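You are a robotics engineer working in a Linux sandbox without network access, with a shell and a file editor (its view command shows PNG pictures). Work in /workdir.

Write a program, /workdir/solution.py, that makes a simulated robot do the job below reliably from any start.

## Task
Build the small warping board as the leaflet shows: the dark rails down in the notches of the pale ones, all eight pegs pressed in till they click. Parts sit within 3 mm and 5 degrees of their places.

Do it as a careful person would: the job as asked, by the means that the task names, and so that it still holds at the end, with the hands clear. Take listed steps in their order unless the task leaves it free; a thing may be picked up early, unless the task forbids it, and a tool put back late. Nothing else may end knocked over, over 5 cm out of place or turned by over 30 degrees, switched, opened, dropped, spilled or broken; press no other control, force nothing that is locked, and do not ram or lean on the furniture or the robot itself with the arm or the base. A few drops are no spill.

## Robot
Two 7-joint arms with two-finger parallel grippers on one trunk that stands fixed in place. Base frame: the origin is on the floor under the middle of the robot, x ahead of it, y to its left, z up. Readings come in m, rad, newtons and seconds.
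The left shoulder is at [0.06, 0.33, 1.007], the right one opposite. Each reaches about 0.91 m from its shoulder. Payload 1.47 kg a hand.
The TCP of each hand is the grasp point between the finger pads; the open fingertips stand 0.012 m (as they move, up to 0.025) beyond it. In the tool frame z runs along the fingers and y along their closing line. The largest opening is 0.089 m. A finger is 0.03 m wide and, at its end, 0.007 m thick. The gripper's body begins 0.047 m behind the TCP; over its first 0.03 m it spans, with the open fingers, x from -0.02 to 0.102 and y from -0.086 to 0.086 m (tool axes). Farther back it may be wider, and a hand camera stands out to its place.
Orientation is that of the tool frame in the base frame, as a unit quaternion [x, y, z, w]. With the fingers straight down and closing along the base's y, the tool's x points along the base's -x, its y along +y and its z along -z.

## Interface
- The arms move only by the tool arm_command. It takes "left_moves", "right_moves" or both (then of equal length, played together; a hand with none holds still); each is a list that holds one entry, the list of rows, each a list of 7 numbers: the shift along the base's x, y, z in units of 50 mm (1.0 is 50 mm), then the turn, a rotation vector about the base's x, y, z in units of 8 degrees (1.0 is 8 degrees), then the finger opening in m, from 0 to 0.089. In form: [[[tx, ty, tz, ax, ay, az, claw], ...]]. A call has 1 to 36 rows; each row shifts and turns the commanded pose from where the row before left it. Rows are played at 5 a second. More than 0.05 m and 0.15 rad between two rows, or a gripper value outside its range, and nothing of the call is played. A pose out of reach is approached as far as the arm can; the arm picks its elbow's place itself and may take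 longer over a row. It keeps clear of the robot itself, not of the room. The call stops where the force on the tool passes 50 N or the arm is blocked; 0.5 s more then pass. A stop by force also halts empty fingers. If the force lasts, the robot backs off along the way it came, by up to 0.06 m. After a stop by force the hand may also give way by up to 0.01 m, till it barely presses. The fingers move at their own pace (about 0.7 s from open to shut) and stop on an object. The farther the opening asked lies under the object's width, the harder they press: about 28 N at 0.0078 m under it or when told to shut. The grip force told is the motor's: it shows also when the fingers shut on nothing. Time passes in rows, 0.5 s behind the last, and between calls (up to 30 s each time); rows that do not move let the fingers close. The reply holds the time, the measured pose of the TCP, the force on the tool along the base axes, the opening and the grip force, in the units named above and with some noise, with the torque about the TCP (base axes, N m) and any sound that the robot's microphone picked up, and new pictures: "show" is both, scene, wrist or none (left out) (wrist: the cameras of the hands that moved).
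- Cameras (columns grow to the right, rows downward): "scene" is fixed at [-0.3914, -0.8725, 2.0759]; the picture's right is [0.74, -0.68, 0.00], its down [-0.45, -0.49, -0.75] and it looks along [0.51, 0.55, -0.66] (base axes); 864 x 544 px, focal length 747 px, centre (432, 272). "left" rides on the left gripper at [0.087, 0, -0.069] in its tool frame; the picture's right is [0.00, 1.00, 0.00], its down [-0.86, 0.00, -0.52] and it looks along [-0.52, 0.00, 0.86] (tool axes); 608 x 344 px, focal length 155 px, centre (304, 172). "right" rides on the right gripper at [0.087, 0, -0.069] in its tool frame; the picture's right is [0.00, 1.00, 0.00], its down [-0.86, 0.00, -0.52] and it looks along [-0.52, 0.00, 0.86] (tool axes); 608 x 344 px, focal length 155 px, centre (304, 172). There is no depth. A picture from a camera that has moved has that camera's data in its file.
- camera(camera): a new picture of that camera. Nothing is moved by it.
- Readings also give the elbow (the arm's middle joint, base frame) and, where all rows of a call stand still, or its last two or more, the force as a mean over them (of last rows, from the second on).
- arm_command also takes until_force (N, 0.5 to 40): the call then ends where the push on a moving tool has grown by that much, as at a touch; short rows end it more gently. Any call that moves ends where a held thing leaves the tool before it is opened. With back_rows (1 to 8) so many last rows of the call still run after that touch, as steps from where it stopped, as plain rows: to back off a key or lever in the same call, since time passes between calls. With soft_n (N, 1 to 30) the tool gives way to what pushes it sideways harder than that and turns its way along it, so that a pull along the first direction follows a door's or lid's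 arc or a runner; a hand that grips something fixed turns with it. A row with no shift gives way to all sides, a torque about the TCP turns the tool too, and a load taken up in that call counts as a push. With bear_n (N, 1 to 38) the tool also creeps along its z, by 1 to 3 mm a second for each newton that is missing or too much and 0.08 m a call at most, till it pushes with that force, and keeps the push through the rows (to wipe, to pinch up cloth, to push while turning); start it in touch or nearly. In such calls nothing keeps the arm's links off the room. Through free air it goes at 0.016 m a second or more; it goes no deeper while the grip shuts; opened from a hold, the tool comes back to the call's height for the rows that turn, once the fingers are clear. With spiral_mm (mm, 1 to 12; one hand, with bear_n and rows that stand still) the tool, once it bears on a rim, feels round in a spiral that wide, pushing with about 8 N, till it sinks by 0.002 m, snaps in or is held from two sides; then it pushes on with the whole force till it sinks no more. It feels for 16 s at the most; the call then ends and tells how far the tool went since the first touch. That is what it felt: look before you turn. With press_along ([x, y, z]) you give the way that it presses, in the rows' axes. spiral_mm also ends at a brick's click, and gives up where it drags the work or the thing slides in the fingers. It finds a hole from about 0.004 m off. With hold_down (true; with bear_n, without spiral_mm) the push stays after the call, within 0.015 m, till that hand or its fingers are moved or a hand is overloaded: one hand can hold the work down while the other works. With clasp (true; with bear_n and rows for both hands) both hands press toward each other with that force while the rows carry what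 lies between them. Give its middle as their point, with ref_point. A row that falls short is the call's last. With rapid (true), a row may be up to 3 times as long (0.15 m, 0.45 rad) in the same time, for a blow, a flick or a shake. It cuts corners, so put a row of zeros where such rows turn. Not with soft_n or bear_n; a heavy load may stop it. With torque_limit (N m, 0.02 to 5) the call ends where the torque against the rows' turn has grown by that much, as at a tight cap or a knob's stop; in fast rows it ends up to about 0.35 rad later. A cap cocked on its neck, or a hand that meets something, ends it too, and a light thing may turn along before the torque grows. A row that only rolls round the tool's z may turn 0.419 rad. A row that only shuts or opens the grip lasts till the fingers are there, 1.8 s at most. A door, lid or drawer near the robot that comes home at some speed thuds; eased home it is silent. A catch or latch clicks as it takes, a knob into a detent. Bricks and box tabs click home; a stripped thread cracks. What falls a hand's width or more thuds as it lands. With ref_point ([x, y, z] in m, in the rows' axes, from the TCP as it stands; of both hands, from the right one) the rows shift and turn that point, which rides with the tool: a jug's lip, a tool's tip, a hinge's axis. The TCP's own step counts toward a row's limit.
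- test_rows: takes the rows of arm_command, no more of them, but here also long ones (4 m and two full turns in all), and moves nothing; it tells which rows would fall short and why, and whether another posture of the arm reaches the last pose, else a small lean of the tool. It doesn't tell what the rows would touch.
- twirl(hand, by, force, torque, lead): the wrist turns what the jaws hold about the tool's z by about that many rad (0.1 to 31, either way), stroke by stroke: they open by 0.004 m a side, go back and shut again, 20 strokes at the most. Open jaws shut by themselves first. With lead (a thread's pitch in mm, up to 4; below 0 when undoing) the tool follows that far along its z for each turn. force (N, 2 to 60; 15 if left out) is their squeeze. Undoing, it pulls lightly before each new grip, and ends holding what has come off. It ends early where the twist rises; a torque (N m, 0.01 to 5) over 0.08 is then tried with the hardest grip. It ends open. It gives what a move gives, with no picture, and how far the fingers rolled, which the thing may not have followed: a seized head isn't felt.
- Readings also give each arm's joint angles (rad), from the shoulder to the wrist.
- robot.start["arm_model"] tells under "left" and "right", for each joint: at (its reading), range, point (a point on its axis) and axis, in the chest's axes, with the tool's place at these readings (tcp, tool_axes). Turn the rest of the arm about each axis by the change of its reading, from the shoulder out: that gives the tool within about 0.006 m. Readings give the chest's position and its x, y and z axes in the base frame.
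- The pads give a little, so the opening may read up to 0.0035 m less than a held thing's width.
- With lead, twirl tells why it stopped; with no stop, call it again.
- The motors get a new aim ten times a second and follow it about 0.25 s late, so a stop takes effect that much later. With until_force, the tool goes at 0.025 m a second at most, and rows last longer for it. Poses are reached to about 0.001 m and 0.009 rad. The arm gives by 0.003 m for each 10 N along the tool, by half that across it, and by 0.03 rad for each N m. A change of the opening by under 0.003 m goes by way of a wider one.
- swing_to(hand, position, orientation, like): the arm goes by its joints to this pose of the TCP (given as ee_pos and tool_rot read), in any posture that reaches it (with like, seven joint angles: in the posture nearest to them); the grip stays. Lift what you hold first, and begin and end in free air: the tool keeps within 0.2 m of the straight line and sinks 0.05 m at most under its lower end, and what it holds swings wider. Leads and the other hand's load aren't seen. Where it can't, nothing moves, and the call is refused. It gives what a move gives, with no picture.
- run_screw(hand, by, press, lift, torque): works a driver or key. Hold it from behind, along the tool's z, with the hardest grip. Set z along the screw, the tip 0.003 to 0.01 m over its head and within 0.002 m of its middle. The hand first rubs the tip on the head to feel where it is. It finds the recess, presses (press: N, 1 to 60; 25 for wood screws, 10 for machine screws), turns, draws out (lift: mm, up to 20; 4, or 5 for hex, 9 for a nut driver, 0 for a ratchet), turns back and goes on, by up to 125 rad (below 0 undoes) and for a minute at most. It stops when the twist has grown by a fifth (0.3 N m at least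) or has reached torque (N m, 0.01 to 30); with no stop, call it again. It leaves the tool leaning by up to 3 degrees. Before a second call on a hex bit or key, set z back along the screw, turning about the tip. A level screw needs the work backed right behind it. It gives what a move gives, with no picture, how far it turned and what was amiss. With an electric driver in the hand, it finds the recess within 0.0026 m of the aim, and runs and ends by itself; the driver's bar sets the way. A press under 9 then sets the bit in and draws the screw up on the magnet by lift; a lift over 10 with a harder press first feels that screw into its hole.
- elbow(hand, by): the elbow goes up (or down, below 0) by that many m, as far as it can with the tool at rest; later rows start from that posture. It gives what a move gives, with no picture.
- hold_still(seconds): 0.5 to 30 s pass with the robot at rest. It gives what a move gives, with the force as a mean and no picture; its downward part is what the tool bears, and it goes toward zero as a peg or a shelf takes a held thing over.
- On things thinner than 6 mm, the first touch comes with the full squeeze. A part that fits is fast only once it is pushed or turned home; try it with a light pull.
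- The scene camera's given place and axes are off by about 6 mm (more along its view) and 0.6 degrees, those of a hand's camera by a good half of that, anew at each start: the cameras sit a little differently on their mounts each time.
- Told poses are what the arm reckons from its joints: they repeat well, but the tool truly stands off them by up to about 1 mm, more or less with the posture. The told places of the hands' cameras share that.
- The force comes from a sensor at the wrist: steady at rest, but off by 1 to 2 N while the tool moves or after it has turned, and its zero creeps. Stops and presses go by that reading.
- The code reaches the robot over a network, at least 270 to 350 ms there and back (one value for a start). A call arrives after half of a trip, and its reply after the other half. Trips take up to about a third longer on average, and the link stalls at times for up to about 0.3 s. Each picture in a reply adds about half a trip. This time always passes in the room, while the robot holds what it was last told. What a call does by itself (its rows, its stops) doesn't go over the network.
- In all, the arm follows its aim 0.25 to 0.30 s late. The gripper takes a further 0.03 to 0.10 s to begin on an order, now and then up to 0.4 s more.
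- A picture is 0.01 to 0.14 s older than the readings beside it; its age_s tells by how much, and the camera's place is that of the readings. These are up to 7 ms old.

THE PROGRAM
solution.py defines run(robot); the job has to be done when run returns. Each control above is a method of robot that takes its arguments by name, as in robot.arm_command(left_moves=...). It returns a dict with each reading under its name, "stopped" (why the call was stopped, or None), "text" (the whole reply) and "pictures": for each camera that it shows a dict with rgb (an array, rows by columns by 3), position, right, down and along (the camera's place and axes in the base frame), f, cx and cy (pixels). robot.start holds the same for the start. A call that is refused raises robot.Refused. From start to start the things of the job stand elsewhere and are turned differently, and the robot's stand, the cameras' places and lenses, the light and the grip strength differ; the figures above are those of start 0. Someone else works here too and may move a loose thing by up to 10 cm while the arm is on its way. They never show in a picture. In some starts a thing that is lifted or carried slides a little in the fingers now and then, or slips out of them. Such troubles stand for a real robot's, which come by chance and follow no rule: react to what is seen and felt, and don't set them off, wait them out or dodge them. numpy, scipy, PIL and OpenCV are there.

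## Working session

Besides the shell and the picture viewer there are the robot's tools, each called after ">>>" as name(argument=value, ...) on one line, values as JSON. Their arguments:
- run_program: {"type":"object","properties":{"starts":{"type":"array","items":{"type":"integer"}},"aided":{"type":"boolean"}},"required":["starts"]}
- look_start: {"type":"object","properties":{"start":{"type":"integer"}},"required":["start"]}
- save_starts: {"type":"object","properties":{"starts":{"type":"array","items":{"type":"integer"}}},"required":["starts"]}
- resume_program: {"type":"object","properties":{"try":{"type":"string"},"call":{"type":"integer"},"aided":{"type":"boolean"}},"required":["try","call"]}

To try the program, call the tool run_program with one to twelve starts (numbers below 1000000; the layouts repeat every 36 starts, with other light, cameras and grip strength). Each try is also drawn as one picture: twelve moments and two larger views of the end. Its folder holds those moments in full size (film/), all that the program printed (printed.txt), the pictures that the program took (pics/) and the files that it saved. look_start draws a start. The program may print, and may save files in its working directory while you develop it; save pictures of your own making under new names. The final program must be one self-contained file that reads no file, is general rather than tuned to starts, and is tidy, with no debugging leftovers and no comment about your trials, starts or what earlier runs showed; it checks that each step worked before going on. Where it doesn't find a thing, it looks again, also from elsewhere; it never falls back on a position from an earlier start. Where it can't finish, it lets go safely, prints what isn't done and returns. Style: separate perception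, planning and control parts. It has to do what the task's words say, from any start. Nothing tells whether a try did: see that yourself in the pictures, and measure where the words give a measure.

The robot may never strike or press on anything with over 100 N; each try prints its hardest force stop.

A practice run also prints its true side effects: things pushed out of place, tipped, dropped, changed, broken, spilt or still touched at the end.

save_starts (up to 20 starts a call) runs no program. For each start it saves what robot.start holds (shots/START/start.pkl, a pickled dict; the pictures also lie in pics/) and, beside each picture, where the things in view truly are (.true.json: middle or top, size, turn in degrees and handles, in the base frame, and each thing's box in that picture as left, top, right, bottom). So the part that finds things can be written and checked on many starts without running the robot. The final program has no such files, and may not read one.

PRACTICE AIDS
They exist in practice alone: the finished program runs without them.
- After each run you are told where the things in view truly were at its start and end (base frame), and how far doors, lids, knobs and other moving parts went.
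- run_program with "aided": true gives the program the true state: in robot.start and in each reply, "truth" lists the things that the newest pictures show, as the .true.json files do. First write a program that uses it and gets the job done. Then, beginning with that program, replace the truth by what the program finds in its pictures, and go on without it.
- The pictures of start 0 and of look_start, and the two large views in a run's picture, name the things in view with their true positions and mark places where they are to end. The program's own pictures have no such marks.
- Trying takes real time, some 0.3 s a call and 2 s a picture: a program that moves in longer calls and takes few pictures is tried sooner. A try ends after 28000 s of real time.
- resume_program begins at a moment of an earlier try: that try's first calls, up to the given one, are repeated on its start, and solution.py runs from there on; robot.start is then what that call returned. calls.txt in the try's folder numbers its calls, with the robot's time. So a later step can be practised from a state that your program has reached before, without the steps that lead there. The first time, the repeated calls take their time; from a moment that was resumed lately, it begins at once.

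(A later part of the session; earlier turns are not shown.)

```bash
cd /workdir/dev; wc -l src/*; cat build.sh; cat src/60_job.py
```

```text
    14 src/00_head.py
   174 src/10_geometry.py
   367 src/20_vision.py
   267 src/30_bench.py
   640 src/40_plan.py
   160 src/50_control.py
   404 src/60_job.py
    86 src/90_debug.py
  2112 total
#!/bin/bash
# concatenates the sources; "dbg" appends the recorder
cd /workdir/dev
cat src/[0-8]*.py > sol.py; cat sol.py src/90_debug.py > soldbg.py
if [ "$1" == "dbg" ]; then cat sol.py src/90_debug.py > ../solution.py; elif [ "$1" == "final" ]; then cp sol.py ../solution.py; fi
# =============================================================================
# The job
# =============================================================================

LOOK_DOWN = 31 * DEG  # the lean at which a hand's camera looks straight down
ELBOW_UP_POSTURE = (0, -0.6, 0, 2.5, 0, 1.0, 0)
MAX_STEPS, MAX_MISSES = 90, 45


class Job:
    """Looks, plans one step, carries it out and checks it, until the board is built."""

    def __init__(self, robot):
        self.arms = {hand: Arm(robot, hand) for hand in SIDE}
        self.bench = Bench()
        self.reach = Reach(robot.start)
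        self.planner = Planner(self.bench, self.reach)
        self.doubted = set()

    # ---- moving about -------------------------------------------------------

    def station(self, hand):
        """Where a hand overlooks the table."""
        return tool_pose(self.reach.shoulder[hand] + (0.43, -0.03 * SIDE[hand], 0.04), 0, LOOK_DOWN)

    def rest_pose(self, hand):
        """Where a hand is out of the other's way."""
        return tool_pose(self.reach.shoulder[hand] + (0.28, 0.03 * SIDE[hand], 0), 0)

    def ahead(self, hand):
        """Where the upper arm stands upright, so that the arm can change its posture without swinging out."""
        return tool_pose(self.reach.shoulder[hand] + (0.47, -0.05 * SIDE[hand], 0.04), 0)

    def unfold(self, arm):
        """Brings a hand in from its side, turns its camera outward, and puts the arm in its usual posture."""
        ahead = self.ahead(arm.hand)
        inward = Pose((0.7 * arm.pose.p[0] + 0.3 * ahead.p[0], *ahead.p[1:]), arm.pose.R)
        half_turn = -SIDE[arm.hand] * np.sign(arm.joints[6]) * np.pi / 2
        arm.move(inward.turned(0.4 * half_turn * UP), Pose(ahead.p, arm.pose.R).turned(half_turn * UP), ahead)
        arm.raise_elbow()
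        arm.swing(ahead, ELBOW_UP_POSTURE)

    def go(self, arm, goal, look=False):
        """Takes a hand to a pose in free air."""
        if not arm.held_width:
            arm.raise_elbow()
        way = self.planner.route(arm.hand, arm.pose, goal, arm.gap)
        arm.move(*way, pace=STEADY if arm.held_width else FAST, look=look)

    def withdraw(self, arm, goal):
        """Takes an empty hand to a pose high up near the robot."""
        if np.linalg.norm(arm.pose.p - goal.p) < 0.01:
            return
        try:
            self.go(arm, goal)
            if arm.is_twisted:
                self.go(arm, self.ahead(arm.hand))
                arm.swing(self.ahead(arm.hand), ELBOW_UP_POSTURE)
                self.go(arm, goal)
        except Setback:
            if arm.pose.p[2] < self.bench.table_z + 0.19:
                raise
            arm.swing(goal, ELBOW_UP_POSTURE)

    def withdraw_both(self, offset=0.0):
        """Takes the hands to their stations, the one that is farther out first."""
        for arm in sorted(self.arms.values(), key=lambda arm: -self.reach.radius(arm.hand, arm.pose.p)):
            self.withdraw(arm, self.station(arm.hand).shifted(offset * np.array([1, -1.5 * SIDE[arm.hand], 0])))

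    def travel(self, arm, goal):
        """Takes a hand to a pose over the table from where it is to look."""
        for other in self.arms.values():
            if other is not arm:
                self.withdraw(other, self.rest_pose(other.hand))
        self.go(arm, goal, look=True)

    # ---- looking ------------------------------------------------------------

    def view(self, arm):
        picture = arm.picture()
        return self.bench.view(arm.hand, picture, arm.told)

    def overview(self, offset=0.0):
        self.withdraw_both(offset)
        return [self.view(arm) for arm in self.arms.values()]

    def get_acquainted(self, offset):
        """Finds everything, and calibrates the hand cameras on the rails."""
        overview = self.overview(offset)
        if not self.bench.discover(overview):
            raise Setback("not all of the rails are to be seen")
        views = list(overview)
        for hand, arm in self.arms.items():
            y = SIDE[hand] * np.clip(SIDE[hand] * self.planner.board().p[1], 0.0, 0.1)
            spot = (self.reach.shoulder[hand][0] + 0.55, y, self.bench.table_z + 0.16)
            for yaw, lean in ((80, 0), (-20, 0), (-120, 0), (-35, 35)):
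                self.travel(arm, tool_pose(spot, SIDE[hand] * yaw * DEG, lean * DEG))
                views.append(self.view(arm))
        if not self.bench.calibrate(views):
            raise Setback("the pictures do not agree with each other")
        if not self.bench.search(overview, self.bench.stand):
            raise Setback("the peg stand is not to be seen")
        self.bench.track(overview)
        self.bench.measure_surroundings(overview)

    def look(self, arm, *needed):
        """Brings the bench up to date with a picture in which the needed things have to show."""
        view = self.view(arm)
        seen, gone = self.bench.track([view])
        arm.correct(view.told_tool, view.tool)
        amiss = [body for body in needed if body not in seen] + [body for body in gone if body not in self.doubted]
        if amiss:
            self.doubted.update(amiss)
            raise Setback(f"a {NAMES[amiss[0].kind]} is not where it was")

    def lookouts(self, point, spread):
        """Three close views of the table around a point."""
        hand = min(SIDE, key=lambda hand: self.reach.radius(hand, point))
        outward = self.reach.outward(hand, point)
        radius = np.clip(self.reach.radius(hand, point) - 0.05, 0.5, 0.68)
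        middle = self.reach.shoulder[hand] + radius * heading(outward)
        views = []
        for turn in (60, 180, 300):
            spot = middle + spread * heading(outward + turn * DEG)
            self.travel(self.arms[hand], tool_pose((*spot[:2], self.bench.table_z + 0.15), outward, LOOK_DOWN))
            views.append(self.view(self.arms[hand]))
        return views

    def search(self, views):
        for group in self.bench.groups(self.bench.lost):
            if self.bench.search(views, group[0]):
                self.bench.track(views)

    def take_stock(self):
        """Looks over the table, and finds again whatever has moved: first where it was, then all along."""
        views = self.overview()
        seen, gone = self.bench.track(views)
        if not self.bench.fastened and any(rail in gone for rail in self.bench.frame):
            self.bench.frame = []
        for body in self.bench.resting:
            if body in gone or body not in seen:
                self.bench.lose(body)
        if all(body.kind != "peg" or body.holder for body in self.bench.lost):
            self.search(views)
        (near, right), (_, left) = self.bench.table_limits
        points = [group[0].bar.p for group in self.bench.groups(self.bench.lost)]
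        points += [np.array([near + 0.18, y, 0]) for y in np.linspace(left - 0.08, right + 0.15, 4)]
        for point in points:
            if self.bench.lost:
                views = self.lookouts(point, 0.06)
                self.bench.track(views)
                self.search(views)

    # ---- taking and letting go ----------------------------------------------

    def grasp(self, arm, body, grip):
        """Looks at a body from close by, lowers the open fingers around it and closes them."""
        arm.set_opening(OPENING[body.kind])
        self.travel(arm, (body.pose @ grip).raised(0.045))
        self.look(arm, body)
        tool = body.pose @ grip
        arm.move(tool.at_height(arm.pose.p[2]))
        blocked = arm.feel(tool, force=6) and arm.pose.p[2] > tool.p[2] + 0.003
        if blocked or not arm.grip(BAR_SIZE[body.kind][1]):
            arm.set_opening(OPENING[body.kind])
            self.rise(arm)
            body.holder = None
            self.bench.lose(body)
            raise Setback(f"the fingers did not get hold of a {NAMES[body.kind]}")
        holes = self.bench.sockets + self.bench.holes
        origin = next((hole for hole in holes if self.bench.peg_in(hole) is body), body.pose)
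        self.bench.load = Load(arm.hand, body, arm.pose.inverse() @ body.pose, origin)
        body.holder = None

    def touch(self, arm, body, touch):
        """Looks at a body from close by and sets the shut fingertips on it."""
        arm.shut()
        self.travel(arm, (body.pose @ touch).raised(0.03))
        self.look(arm, body)
        tool = body.pose @ touch
        arm.move(tool.raised(0.02))
        if not arm.feel(tool.raised(-0.008), force=4):
            self.rise(arm)
            body.holder = None
            self.bench.lose(body)
            raise Setback(f"the fingertips did not meet a {NAMES[body.kind]}")

    def release(self, arm):
        load, self.bench.load = self.bench.load, None
        load.body.pose = arm.pose @ load.pose
        arm.set_opening(OPENING[load.body.kind])

    def rise(self, arm):
        """Lifts the open fingers clear of what lies between them, as far as the arm can."""
        arm.push(arm.pose.raised(0.055), pace=STEADY)

    def empty_hands(self):
        """Puts a held body back where it came from; failing that, sets it down where it is."""
        if not self.bench.load:
            return
        hand, body, _, origin = self.bench.load
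        arm = self.arms[hand]
        if arm.held_width and origin:
            self.bench.load = self.bench.load._replace(origin=None)
            if isinstance(origin, Hole):
                self.enter(arm, origin)
            else:
                self.travel(arm, (origin @ self.bench.load.pose.inverse()).raised(0.04))
        if arm.held_width:
            arm.feel(arm.pose.at_height(self.bench.table_z + 0.02), force=5)
        self.release(arm)
        self.bench.lose(body)
        self.rise(arm)

    # ---- the steps ----------------------------------------------------------

    def drag(self, arm, step):
        self.touch(arm, step.body, step.touch)
        arm.push(arm.pose.raised(step.shift[2]), arm.pose.shifted(step.shift))
        step.body.pose = step.body.pose.shifted(step.shift * (1, 1, 0))
        self.bench.lose(step.body)
        self.rise(arm)
        self.take_stock()

    def slide(self, arm, step):
        """Holds the board by one rail and slides it along the table."""
        self.grasp(arm, step.body, step.grip)
        load, self.bench.load = self.bench.load, None
        arm.push(arm.pose.shifted(step.shift))
        self.bench.relocate(step.body, arm.pose @ load.pose)
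        self.bench.level_off(self.bench.frame[0], np.inf)
        arm.set_opening(OPENING[step.body.kind])
        self.rise(arm)
        self.look(arm, step.body)

    def carry(self, arm, step):
        body, target = step.body, step.target
        self.grasp(arm, body, step.grip)
        for _ in range(2):
            goal = target @ self.bench.load.pose.inverse()
            self.travel(arm, goal.raised(0.045).shifted(-0.03 * (body.kind == "dark") * heading(tool_yaw(goal))))
            self.look(arm, body, *(self.bench.of_kind("pale") if step.joins else ()))
            if step.joins:
                target = self.planner.joint_target(body, target)
            notched = step.joins and body.kind == "dark"
            if self.seat(arm, target) if notched else self.lay(arm, target, step.joins):
                break
        else:
            raise Setback(f"a {NAMES[body.kind]} does not go down into its place")
        self.release(arm)
        self.rise(arm)
        self.look(arm, body)

    def lay(self, arm, target, precisely):
        """Lowers the held body onto the table; tells whether it got there."""
        goal = target @ self.bench.load.pose.inverse()
        arm.move(goal.raised(0.03))
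        if arm.feel(goal.raised(0.001), force=5) and arm.pose.p[2] > goal.p[2] + 0.004:
            return False
        if precisely:
            arm.settle(goal.raised(0.001), joints("pale", self.bench.load.pose), 0.0004)
        return True

    def seat(self, arm, target):
        """Lowers a dark rail into the notches in small steps, one end ahead; tells whether it got down.

        Where it bears on a rim it is lifted, aimed anew by a picture, and tried a little to the side.
        """
        goal = target @ self.bench.load.pose.inverse()
        heights = max(np.array([(0.024, 0.029), (0.029, 0.024)]),
                      key=lambda heights: self.reach.slack(arm.hand, self.planner.seating_tool(goal, heights)))

        def aim():
            return self.planner.seating_tool(arm.pose, np.maximum(heights, 0.0025))

        arm.move(goal.raised(0.035))
        force = unloaded = arm.probe(aim())
        misses = 0
        while heights.max() > 0.002:
            if force < unloaded + 1.2:
                heights = heights - 0.0014
                force = arm.probe(aim())
            elif (misses := misses + 1) < MAX_MISSES:
                self.look(arm)
                beside = aim().shifted(0.00025 * np.sqrt((misses - 1) % 12) * heading(2.4 * misses))
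                force = arm.probe(arm.pose.raised(0.002), beside.raised(0.0045), beside)
            else:
                break
        else:
            goal = aim().raised(-0.0025)
            arm.push(goal.raised(-0.004), goal)
            if arm.pose.p[2] < goal.p[2] + 0.002:
                return True
        arm.push(arm.pose.raised(0.03))
        return False

    def gauge(self, arm, hole, seated):
        """Feels how far the held peg stands out of the fingers, by setting its tip down beside the hole."""
        beside = Hole(hole.holder, hole.x - 0.025 * np.sign(hole.x), 0).seat + TENON_LENGTH * UP
        touching = upright_tool(seated, self.bench.load.pose, beside)
        self.go(arm, touching.raised(0.02))
        if arm.feel(touching.raised(-0.012), force=3):
            peg = (arm.pose @ self.bench.load.pose).at_height(beside[2])
            self.bench.load = self.bench.load._replace(pose=arm.pose.inverse() @ peg)
        arm.move(arm.pose.raised(0.02))

    def enter(self, arm, hole):
        """Brings the held peg's tenon into a hole, feeling round for it if it lands on the rim."""
        for spiral in (4, 5, 7, 10):
            arm.push(arm.pose.raised(TENON_LENGTH + 0.012), pace=2 * SLOW)
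            cost, goal = self.planner.seated_tool(arm.hand, arm.pose, self.bench.load.pose, hole, Space(self.bench))
            if not np.isfinite(cost):
                break
            self.gauge(arm, hole, goal)
            above = upright_tool(goal, self.bench.load.pose, hole.seat).raised(TENON_LENGTH + 0.02)
            self.travel(arm, self.planner.vantage(arm.hand, above) if hole in self.bench.holes else above)
            self.look(arm, hole.holder)
            goal = upright_tool(goal, self.bench.load.pose, hole.seat)
            self.go(arm, goal.raised(TENON_LENGTH + 0.006))
            arm.feel(goal.raised(0.004), force=5)
            if arm.pose.p[2] > goal.p[2] + 0.008:
                arm.feel_round(spiral)
            if arm.clicked or arm.pose.p[2] < goal.p[2] + 0.008:
                return
        raise Setback("a peg does not find its hole")

    def insert(self, arm, step):
        self.grasp(arm, step.body, step.grip)
        self.enter(arm, step.hole)
        self.release(arm)
        step.body.pose, step.body.holder = Pose(step.hole.seat), step.hole.holder
        if arm.clicked:
            self.bench.fastened.append(step.body)
        self.rise(arm)

    def press(self, arm, step):
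        """Presses a peg on its head, harder each time, until it clicks."""
        self.touch(arm, step.body, step.touch)
        touching = arm.pose
        for depth in (0.015, 0.022, 0.029):
            if not arm.clicked:
                arm.push(touching.shifted(-depth * self.reach.give(arm.hand, touching.p)))
        arm.push(touching, touching.raised(0.02))
        if not arm.clicked:
            raise Setback("a peg does not click")
        self.bench.fastened.append(step.body)

    # ---- the whole ----------------------------------------------------------

    def next_step(self):
        if not self.bench.fastened:
            joined = self.planner.joined_rails()
            self.bench.frame = self.bench.of_kind("pale") + joined if joined else []
        return None if any(body.kind != "peg" for body in self.bench.lost) else self.planner.next_step()

    def work(self):
        """Goes on step by step; after a setback, and before it stops, it takes stock."""
        actions = {Carry: self.carry, Drag: self.drag, Slide: self.slide, Insert: self.insert, Press: self.press}
        in_doubt, idle = False, 0
        for count in range(MAX_STEPS):
            step = None
            try:
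                if self.bench.table_limits is None:
                    self.get_acquainted(0.02 * (count % 4))
                elif in_doubt:
                    self.empty_hands()
                    self.take_stock()
                step = self.next_step()
                if step:
                    actions[type(step)](self.arms[step.hand], step)
                    self.doubted.clear()
                elif in_doubt and (idle >= 2 or not self.planner.open_holes()):
                    return
                in_doubt, idle = not step, 0 if step else idle + 1
            except Setback as setback:
                print(f"Taking stock: {setback}.")
                in_doubt = True
                if step:
                    self.planner.troubles.append((step.hand, self.arms[step.hand].pose))

    def finish(self):
        """Lets go, takes the hands clear, and says how far the job got."""
        for _ in range(3):
            with contextlib.suppress(Setback):
                self.empty_hands()
                self.withdraw_both()
                break
        if len(self.bench.frame) < 4:
            print("Not done: the four rails are not joined, and no peg is in.")
        elif self.planner.open_holes():
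            print(f"Not done: {len(self.planner.open_holes())} of the eight pegs have not clicked in.")
        else:
            print("Done: the rails are joined, and all eight pegs have clicked.")


def run(robot):
    job = Job(robot)
    try:
        for arm in job.arms.values():
            with contextlib.suppress(Setback):
                job.unfold(arm)
        job.work()
    finally:
        job.finish()
```

```bash
cd /workdir/dev; cat src/00_head.py src/50_control.py
```

```text
"""Builds the small warping board: two pale rails, two dark rails, eight pegs.

The file has five parts: geometry, perception, planning, control, and the job
that ties them together. Lengths are in metres and angles in radians.
"""
import contextlib
import itertools
from collections import namedtuple

import cv2
import numpy as np
from scipy.optimize import linear_sum_assignment
from scipy.spatial.transform import Rotation

# =============================================================================
# Control: moving one arm
# =============================================================================

FAST, STEADY, SLOW = 0.04, 0.025, 0.005  # metres per row
MAX_ROWS, ROW_SHIFT, ROW_TURN = 36, 0.05, 8 * DEG


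class Setback(Exception):
    """A step did not go as planned; the job has to take stock before it goes on."""


class Arm:
    """Moves one hand to poses and keeps its newest readings."""

    def __init__(self, robot, hand):
        self.robot, self.hand = robot, hand
        self.reply = robot.start
        self.error = Pose()
        self.opening = WIDEST_OPENING
        self.held_width = None
        self.clicked = False  # whether a click was heard since the fingers last shut
        self._aim = self.told

    @property
    def told(self):
        turn = Rotation.from_quat(self.reply[f"{self.hand}_tool_rot"])
        return Pose(self.reply[f"{self.hand}_ee_pos"], turn.as_matrix())

    @property
    def pose(self):
        """The tool's pose, corrected by what the hand's camera last showed."""
        return Pose(self.told.p + self.error.p, self.error.R @ self.told.R)

    @property
    def gap(self):
        return self.reply[f"{self.hand}_finger_gap"]

    @property
    def joints(self):
        return self.reply[f"{self.hand}_joint angles"]

    @property
    def is_twisted(self):
        """Whether the upper arm or the forearm has rolled over, which brings joints near their limits."""
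        return abs(self.joints[2]) > 1.5 or abs(self.joints[4]) > 2

    @property
    def was_cut_short(self):
        return bool(self.reply["stopped"]) or "out of reach" in self.reply["text"]

    def correct(self, told, seen):
        self.error = Pose(seen.p - told.p, seen.R @ told.R.T)

    def _call(self, control, **arguments):
        try:
            self.reply = getattr(self.robot, control)(**arguments)
        except self.robot.Refused as refusal:
            self._aim = self.told
            raise Setback(f"the robot refused a move: {refusal}") from refusal
        self.clicked |= any(word in str(self.reply.get("heard")) for word in ("snap", "click"))
        if self.was_cut_short or control != "arm_command" or "bear_n" in arguments:
            self._aim = self.told
        if self.held_width and (self.gap < self.held_width - 0.005 or "left the tool" in str(self.reply["stopped"])):
            self.held_width = None
            raise Setback(f"a part slipped out of the {self.hand} hand")

    def _rest(self, count):
        return [[0.0] * 6 + [self.opening]] * count

    def _rows_to(self, goal, pace):
        goal = Pose(goal.p - self.error.p, self.error.R.T @ goal.R)
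        shift, turn = goal.p - self._aim.p, rotation_vector(goal.R @ self._aim.R.T)
        count = int(max(np.linalg.norm(shift) / pace, np.linalg.norm(turn) / min(0.14, 5 * pace))) + 1
        self._aim = goal
        row = np.concatenate([shift / ROW_SHIFT, turn / ROW_TURN]) / count
        return [row.tolist() + [self.opening]] * count

    def _play(self, rows, show="none", **options):
        """Plays rows, and tells why they were stopped, if they were."""
        for first in range(0, len(rows), MAX_ROWS):
            self._call("arm_command", **{f"{self.hand}_moves": [rows[first:first + MAX_ROWS]]}, **options,
                       show=show if first + MAX_ROWS >= len(rows) else "none")
            if self.was_cut_short:
                break
        return self.reply["stopped"]

    def move(self, *goals, pace=FAST, look=False):
        """Goes through free air along the goals, pausing at each corner; a near miss is made good."""
        for way in (goals, goals[-1:]):
            rows = [row for goal in way for row in self._rows_to(goal, pace) + self._rest(1)]
            stopped = self._play(rows + self._rest(2 * look), "wrist" if look else "none")
            if stopped:
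                raise Setback(f"the {self.hand} arm was {stopped}")
            miss = goals[-1].inverse() @ self.pose
            if np.linalg.norm(miss.p) < 0.0025 and np.linalg.norm(rotation_vector(miss.R)) < 0.02:
                self._aim = self._aim.toward(self.told, 0.3)
                return
            self._aim = self.told
            if np.linalg.norm(miss.p) > 0.015:
                break
        raise Setback(f"the {self.hand} arm does not reach its goal")

    def swing(self, goal, posture):
        """Goes to a goal high in the air by the joints, in the posture nearest to the given one."""
        self._call("swing_to", hand=self.hand, position=goal.p.tolist(),
                   orientation=Rotation.from_matrix(goal.R).as_quat().tolist(), like=list(posture))

    def raise_elbow(self):
        """Brings the elbow back over the arm if it has wandered out sideways, toward the room."""
        if abs(self.joints[2]) > 0.3:
            self._call("elbow", hand=self.hand, by=0.2)

    def settle(self, goal, points, tolerance, tries=5):
        """Comes down on the goal afresh until the points (tool frame) are that near their places."""
        for attempt in range(tries):
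            miss = (self.pose(points) - goal(points))[:, :2]
            if np.linalg.norm(miss, axis=1).max() < tolerance * (1 + attempt / tries):
                return
            self.move(goal.shifted(0.002 * UP + 0.0007 * heading(2.4 * attempt)), goal)

    def feel(self, goal, force):
        """Goes slowly toward the goal, and tells whether it met that much force on the way."""
        return bool(self._play(self._rows_to(goal, SLOW) + self._rest(1), until_force=force))

    def push(self, *goals, pace=SLOW):
        """Aims at goals beyond a contact, so that the arm's spring presses."""
        self._play([row for goal in goals for row in self._rows_to(goal, pace)] + self._rest(2))

    def probe(self, *goals):
        """Goes gently along the goals, and gives the upward force on the tool at rest there."""
        self._play([row for goal in goals for row in self._rows_to(goal, SLOW) + self._rest(1)] + self._rest(2))
        self._aim = self._aim.shifted((self.told.p - self._aim.p) * (0.5, 0.5, 0))
        return self.reply[f"{self.hand}_force"][2]

    def feel_round(self, millimetres):
        """Bears down and feels for a hole in a spiral that wide."""
        self._play(self._rest(8), bear_n=14, press_along=[0, 0, -1], spiral_mm=millimetres)

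    def set_opening(self, opening):
        if opening != self.opening:
            self.opening, self.held_width = opening, None
            self._play(self._rest(1))

    def shut(self):
        self.set_opening(0.0)
        self.clicked = False

    def grip(self, width):
        """Shuts the fingers, and tells whether they hold something that wide."""
        self.shut()
        self.held_width = width if abs(self.gap - width) < 0.004 else None
        return bool(self.held_width)

    def picture(self):
        if self.hand not in self.reply.get("pictures", {}):
            self._play(self._rest(2), show="wrist")
        return self.reply["pictures"].pop(self.hand)
```

```bash
cd /workdir/dev; sed -n 1,330p src/40_plan.py
```

```text
# =============================================================================
# Planning: reach, clearance, the board's site, and the next step
# =============================================================================

FINGER_TIP = 0.0245  # how far the fingertips stand beyond the TCP
CAMERA_MOUNT = np.array([0.087, 0, -0.069])
OPENING = {"pale": 0.052, "dark": 0.052, "peg": 0.028}
PEG_GRIP_HEIGHT = 0.075
PEG_LEANS = np.array([15, 25, 35, 45]) * DEG
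BOARD_HALF_SIZE = np.array([RAIL_LENGTH["pale"], RAIL_LENGTH["dark"]]) / 2

NUDGE = 0.012  # how far one stroke of the fingertips rolls a peg
NUDGES = np.array([(0, 1, 0), (1, 0, 0), (3, 0, 0), (7, 0, 0)])  # in that unit, along and across the peg

# The steps. Grip and touch are poses of the tool in the body's frame; a shift goes up or down first.
Carry = namedtuple("Carry", "body hand grip target joins")
Drag = namedtuple("Drag", "body hand touch shift")
Slide = namedtuple("Slide", "body hand grip shift")
Insert = namedtuple("Insert", "body hand grip hole")
Press = namedtuple("Press", "body hand touch")


class Reach:
    """Where the arms can bring their tools."""

    def __init__(self, start):
        model = start["arm_model"]
        self.shoulder = {hand: np.add(start["chest position"], model[hand]["point"][0]) for hand in SIDE}
        joints = np.array(model["right"]["point"])
        self.length = np.linalg.norm(joints[3] - joints[0]) + np.linalg.norm(joints[4] - joints[3])
        wrist_to_tool = np.array(model["right"]["tcp"]) - joints[5]
        self.wrist_back = abs(wrist_to_tool @ model["right"]["axis"][6])
        self.wrist_aside = np.sqrt(wrist_to_tool @ wrist_to_tool - self.wrist_back ** 2)

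    def radius(self, hand, points):
        return np.linalg.norm((points - self.shoulder[hand])[..., :2], axis=-1)

    def outward(self, hand, point):
        return bearing(point - self.shoulder[hand])

    def give(self, hand, point):
        """The way that a tool yields to a push from below: round its shoulder."""
        line = unit(point - self.shoulder[hand])
        return unit(UP - line[2] * line)

    def slack(self, hand, tool):
        """How much farther the arm could stretch; below zero if it cannot take the pose."""
        if abs(wrap(tool_yaw(tool) - self.outward(hand, tool.p))) > 125 * DEG:
            return -1.0
        line = tool.p - self.wrist_back * tool.R[:, 2] - self.shoulder[hand]
        across = np.linalg.norm(line @ tool.R[:, :2])
        return self.length - 0.008 - np.hypot(line @ tool.R[:, 2], across - self.wrist_aside)


def tool_yaw(tool):
    return wrap(bearing(tool.R[:, 1]) + np.pi / 2)


def hand_boxes(opening):
    """The fingers, knuckles, body, camera and wrist as boxes in the tool's frame."""
    half = opening / 2
    finger = np.array([[(-0.015, half, -0.012), (0.015, half + 0.007, FINGER_TIP)],
                       [(-0.012, half, -0.012), (0.012, half + 0.014, 0.015)],
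                       [(-0.017, half, -0.030), (0.017, half + 0.023, -0.012)],
                       [(-0.017, half, -0.075), (0.017, half + 0.053, -0.030)]])
    rest = [[(-0.022, -0.052, -0.077), (0.040, 0.052, -0.045)],
            [(0.060, -0.022, -0.130), (0.125, 0.022, -0.047)],
            [(-0.045, -0.055, -0.190), (0.075, 0.055, -0.077)],
            [(-0.135, -0.100, -0.310), (0.060, 0.100, -0.190)]]
    return np.concatenate([finger, finger * (1, -1, 1), rest])


def lattice(low, high, spacing):
    axes = [np.linspace(a, b, int(np.ceil((b - a) / spacing)) + 1) for a, b in zip(low, high)]
    return np.stack(np.meshgrid(*axes), -1).reshape(-1, len(axes))


CLOUDS = {kind: lattice(*BOUNDS[kind], 0.0101) for kind in BOXES}
CLOUDS["peg"] = np.vstack([circle_samples(z * UP, PEG_RADIUS, 8)[:, :3] for z in np.linspace(0, PEG_LENGTH, 10)])


class Space:
    """The obstacles on the table, as points."""

    def __init__(self, bench, without=()):
        self.table_z = bench.table_z
        clouds = [body.pose(CLOUDS[body.kind]) for body in bench.resting if body not in without]
        if bench.leaflet:
            depth, width = bench.leaflet.half_size
            y, z = lattice((-width, 0), (width, 0.28), 0.015).T
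            clouds.append(bench.leaflet.pose(np.stack([0.65 * z - depth, y, z], 1)))
        self.points = np.vstack(clouds + [np.empty((0, 3))])

    def _clearance(self, pose, boxes):
        points = pose.local(self.points)
        near = ((points > boxes.min((0, 1)) - 0.03) & (points < boxes.max((0, 1)) + 0.03)).all(1)
        return min(box_distance(points[near], boxes), 0.03)

    def hand_clearance(self, tool, opening):
        boxes = hand_boxes(opening)
        lowest = tool.p[2] + (boxes[-4:] * tool.R[2]).min(1).sum(1).min()
        return min(self._clearance(tool, boxes), lowest - self.table_z)

    def body_clearance(self, kind, pose):
        return self._clearance(pose, BOUNDS[kind][None])


def footprint(kind, pose):
    bar = pose @ BAR[kind]
    size = BAR_SIZE[kind]
    return Area(Pose.level(bar.p, bar.yaw), np.array([max(size[0] * np.hypot(*bar.R[:2, 0]), size[1]), size[1]]) / 2)


def gap_between(a, b):
    """The gap between two areas along the side that parts them best; below zero if they overlap."""
    axes = np.hstack([a.pose.R[:2, :2], b.pose.R[:2, :2]])
    extents = np.concatenate([a.half_size, b.half_size]) @ np.abs(axes.T @ axes)
    return (np.abs((a.pose.p - b.pose.p)[:2] @ axes) - extents).max()


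def slots(site, kind):
    """The two places of that kind of rail in a board whose middle is the site."""
    if kind == "pale":
        return [site @ Pose((0, sign * NOTCH_AT["dark"], 0)) for sign in (1, -1)]
    return [site @ Pose.level((sign * NOTCH_AT["pale"], 0, 0), np.pi / 2) for sign in (1, -1)]


def reversed_rail(pose):
    return pose @ Pose.level((0, 0, 0), np.pi)


def joints(kind, pose):
    return pose([(-NOTCH_AT[kind], 0, 0), (NOTCH_AT[kind], 0, 0)])


def offset_from(rail, slot):
    """How far the rail's joints are from their places in a slot, whichever way round it lies."""
    own, wanted = joints(rail.kind, rail.pose), joints(rail.kind, slot)
    return min(np.linalg.norm(own - ends, axis=1).max() for ends in (wanted, wanted[::-1]))


def peg_tool(tip, yaw, lean):
    """The tool that holds an upright peg whose tip is at that point."""
    tool = tool_pose(tip + PEG_GRIP_HEIGHT * UP, yaw, lean)
    return tool.shifted(-tool.R @ PAD_MIDDLE)


def fingertip_tool(spot, yaw, lean):
    """The tool whose shut fingers have their lowest edge on the spot."""
    tool = tool_pose(spot, yaw, lean)
    return tool.shifted(-tool.R @ (-0.014 * np.sign(lean), 0, FINGER_TIP))


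def upright_tool(tool, in_hand, tip):
    """The tool pose nearest to the given one that holds a peg upright with its tip at that point."""
    axis = (tool @ in_hand).R[:, 2]
    tool = tool.turned(unit(np.cross(axis, UP)) * np.arccos(np.clip(axis[2], -1, 1)))
    return tool.shifted(tip - tool(in_hand.p))


def side_grips(kind):
    """(cost, tool in the body's frame) for the ways to hold a lying body by its sides."""
    leans, places = ((0, 25, 45, 52), (-0.018, -0.005, 0.01, -0.03)) if kind == "peg" else (
        (0, 15, 30, 42), np.arange(-3, 4) * 0.025)
    for lean, along, yaw in itertools.product(np.array(leans) * DEG, places, (0, np.pi)):
        lowest = FINGER_TIP * np.cos(lean) + 0.015 * np.sin(lean)
        tool = tool_pose((along - 0.007 * np.sin(lean) * np.cos(yaw), 0, lowest + 0.0018 - BAR_SIZE[kind][2] / 2),
                         yaw, lean)
        cost = 60 * abs(along - places[0]) + lean if kind == "peg" else (lean / (22 * DEG)) ** 2 + (along / 0.025) ** 2
        yield cost, BAR[kind] @ tool


def cheapest(options):
    return min(options, key=lambda option: option[0], default=(np.inf, None))


class Planner:
    """Chooses the next step from the state of the bench, and the ways to carry it out."""

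    def __init__(self, bench, reach):
        self.bench, self.reach = bench, reach
        self.troubles = []  # (hand, tool pose) where something went wrong
        self.home = None  # where the board lay before it was slid aside

    def next_step(self):
        """The next step in the leaflet's order, or None if there is none."""
        return self.peg_step() if len(self.bench.frame) == 4 else self.rail_step()

    # ---- ways through the air -----------------------------------------------

    def route(self, hand, start, goal, opening):
        """Poses that lead to the goal as low as is safe: up, across and down."""
        space = Space(self.bench)
        load = self.bench.load if self.bench.load and self.bench.load.hand == hand else None

        def room(tool):
            free = min(space.hand_clearance(tool, opening), 0.012 + self.reach.slack(hand, tool))
            if load:
                held = Body(load.body.kind, tool @ load.pose)
                free = min(free, space.body_clearance(held.kind, held.pose),
                           held.corners()[:, 2].min() - space.table_z)
            return free

        def least_room(way, enough):
            least = 1.0
            for a, b in zip(way, way[1:]):
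                length = np.linalg.norm(b.p - a.p) + 0.15 * np.linalg.norm(rotation_vector(b.R @ a.R.T))
                for share in np.linspace(0, 1, int(length / 0.012) + 2):
                    least = min(least, room(a.toward(b, share)))
                    if least <= enough:
                        return least
            return least

        outward = self.reach.outward(hand, (start.p + goal.p) / 2)
        turn = wrap(tool_yaw(goal) - outward) - wrap(tool_yaw(start) - outward)
        best = (-np.inf, None)
        for height in np.arange(min(start.p[2], goal.p[2]), max(start.p[2], goal.p[2]) + 0.16, 0.012):
            up, over = (pose.at_height(max(pose.p[2], height)) for pose in (start, goal))
            middle = up.turned(turn / 2 * UP).toward(over.turned(-turn / 2 * UP), 0.5)
            for detour in (0, -0.04, 0.04, -0.09):
                way = [up, middle.shifted(detour * heading(outward)), over]
                if load and detour < 0 and way[1].p[0] < self.bench.table_limits[0, 0] + 0.12:
                    continue
                free = least_room(way, best[0] + 0.001)
                if free > best[0] + 0.001:
                    best = (free, way if detour or abs(turn) > 2.5 else way[::2])
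                if best[0] > 0.009:
                    return [pose for pose in best[1] if min(np.linalg.norm(pose.p - end.p)
                                                           for end in (start, goal)) > 1e-6
                            or pose is way[1]] + [goal]
        return best[1] + [goal]

    # ---- the site -----------------------------------------------------------

    def margin_on_table(self, area):
        extent = np.abs(area.pose.R[:2, :2]) @ area.half_size
        low, high = self.bench.table_limits
        return min((area.pose.p[:2] - extent - low).min(), (high - area.pose.p[:2] - extent).min())

    def gap_to_fixtures(self, area):
        fixtures = [footprint("stand", self.bench.stand.pose)] + [self.bench.leaflet] * bool(self.bench.leaflet)
        return min(gap_between(area, fixture) for fixture in fixtures)

    def sits_in(self, rail, slot, tolerance):
        return self.bench.lies_flat(rail) and offset_from(rail, slot) < tolerance

    def board(self):
        """The middle of the two pale rails."""
        first, second = self.bench.of_kind("pale")
        skew = wrap(second.pose.yaw - first.pose.yaw, np.pi)
        return Pose.level((first.pose.p + second.pose.p) / 2, first.pose.yaw + skew / 2)

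    def crossings(self):
        """The two places of dark rails across the pale rails' notches, as those lie now."""
        first, second = (joints("pale", rail.pose) for rail in self.bench.of_kind("pale"))
        if (first[1] - first[0]) @ (second[1] - second[0]) < 0:
            second = second[::-1]
        return [Pose.level((a + b) / 2, bearing(b - a)) for a, b in zip(first, second)]

    def joined_rails(self):
        """The dark rails that lie in the notches of both pale rails."""
        return [rail for rail in self.bench.of_kind("dark")
                if any(self.sits_in(rail, slot, 0.003) for slot in self.crossings())]

    def _strain(self, points):
        """For each hand and point, a cost that grows as the arm has to stretch."""
        radii = np.array([self.reach.radius(hand, np.array(points)) for hand in SIDE])
        return (np.maximum(radii - 0.72, 0) / 0.1) ** 2 + 20 * (radii > 0.845)

    def _site_cost(self, site):
        area = Area(site, BOARD_HALF_SIZE)
        margin, gap = self.margin_on_table(area), self.gap_to_fixtures(area)
        if margin < 0.006 or gap < 0.012:
            return np.inf
        cost = 2 * ramp(margin, 0.05, 0) + ramp(gap, 0.04, 0)
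        holes = site([(x * sx, NOTCH_AT["dark"] * sy, 0) for x in (NOTCH_AT["pale"], INNER_HOLE_AT)
                      for sx in (-1, 1) for sy in (-1, 1)])
        sockets = [socket.seat for socket in self.bench.sockets]
        strain = np.maximum(self._strain(sockets)[:, :, None], self._strain(holes)[:, None]).min(0)
        cost += 0.6 * strain[linear_sum_assignment(strain)].sum()
        places = slots(site, "pale")
        cost += sum(1.5 * (max(min(self.reach.radius(hand, slot.p) for hand in SIDE) - 0.70, 0) / 0.05) ** 2
                    for slot in places)
        cost += sum(1.5 for rail in self.bench.of_kind("pale")
                    if not any(self.sits_in(rail, slot, 0.001) for slot in places))
        cost += sum(1.5 for rail in self.bench.of_kind("dark")
                    if gap_between(area, footprint("dark", rail.pose)) < 0.008)
        return cost

    def choose_site(self):
        """The place for the board that needs few moves and little stretching, or None."""
        pales, space = self.bench.of_kind("pale"), Space(self.bench, self.bench.rails)
        sites = [slot for rail in pales if self.bench.lies_flat(rail) for slot in slots(rail.pose, "pale")]
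        for site in sites:
            if all(any(self.sits_in(rail, slot, 0.012) for slot in slots(site, "pale")) for rail in pales):
                if np.isfinite(self._site_cost(site)) and self._is_workable(site, space, 0.003):
                    return site
        near = self.bench.table_limits[0, 0]
        sites += [Pose.level((x, y, self.bench.rail_z), yaw * DEG)
                  for x in np.arange(near + 0.118, near + 0.22, 0.012)
                  for y in np.arange(-0.3, 0.3, 0.02) for yaw in (90, 80, 100, 70, 110)]
        costs = np.array([self._site_cost(site) for site in sites])
        for index in np.argsort(costs)[:np.isfinite(costs).sum()]:
            if self._is_workable(sites[index], space, 0.009):
                return sites[index]
        return None

    # ---- taking things and laying them down ---------------------------------

    def _is_workable(self, site, space, margin):
        """Whether for each rail's place a hand has that much reach and room to spare."""
        return all(any(self.reach.slack(hand, slot @ grip) > margin
                       and space.hand_clearance(slot @ grip, OPENING[kind]) > margin
                       for _, grip in side_grips(kind) if abs(grip.p[0]) < NOTCH_AT[kind] / 2 for hand in SIDE)
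                   for kind in RAIL_LENGTH for slot in slots(site, kind))

    def _tool_cost(self, space, hand, tool, opening):
        slack = self.reach.slack(hand, tool)
        if slack < 0 or (free := space.hand_clearance(tool, opening)) < 0.002:
            return np.inf
        twist = wrap(tool_yaw(tool) - self.reach.outward(hand, tool.p))
        troubles = sum(other == hand and np.linalg.norm((pose.p - tool.p)[:2]) < 0.04
                       and np.linalg.norm(pose.R - tool.R) < 0.3 for other, pose in self.troubles)
        return 2 * ramp(slack, 0.03, 0) + 4 * ramp(free, 0.010, 0) + 0.25 * twist ** 2 + troubles ** 2

    def best_yaw(self, space, hand, tool, axis_point):
        """(cost, tool) after the best turn of a tool that holds a peg about the peg's upright axis."""
        straight = self.reach.outward(hand, axis_point) - tool_yaw(tool)
        tools = [tool.turned((straight + turn * DEG) * UP, axis_point) for turn in range(-120, 121, 12)]
        return cheapest((self._tool_cost(space, hand, turned, OPENING["peg"]), turned) for turned in tools)
```

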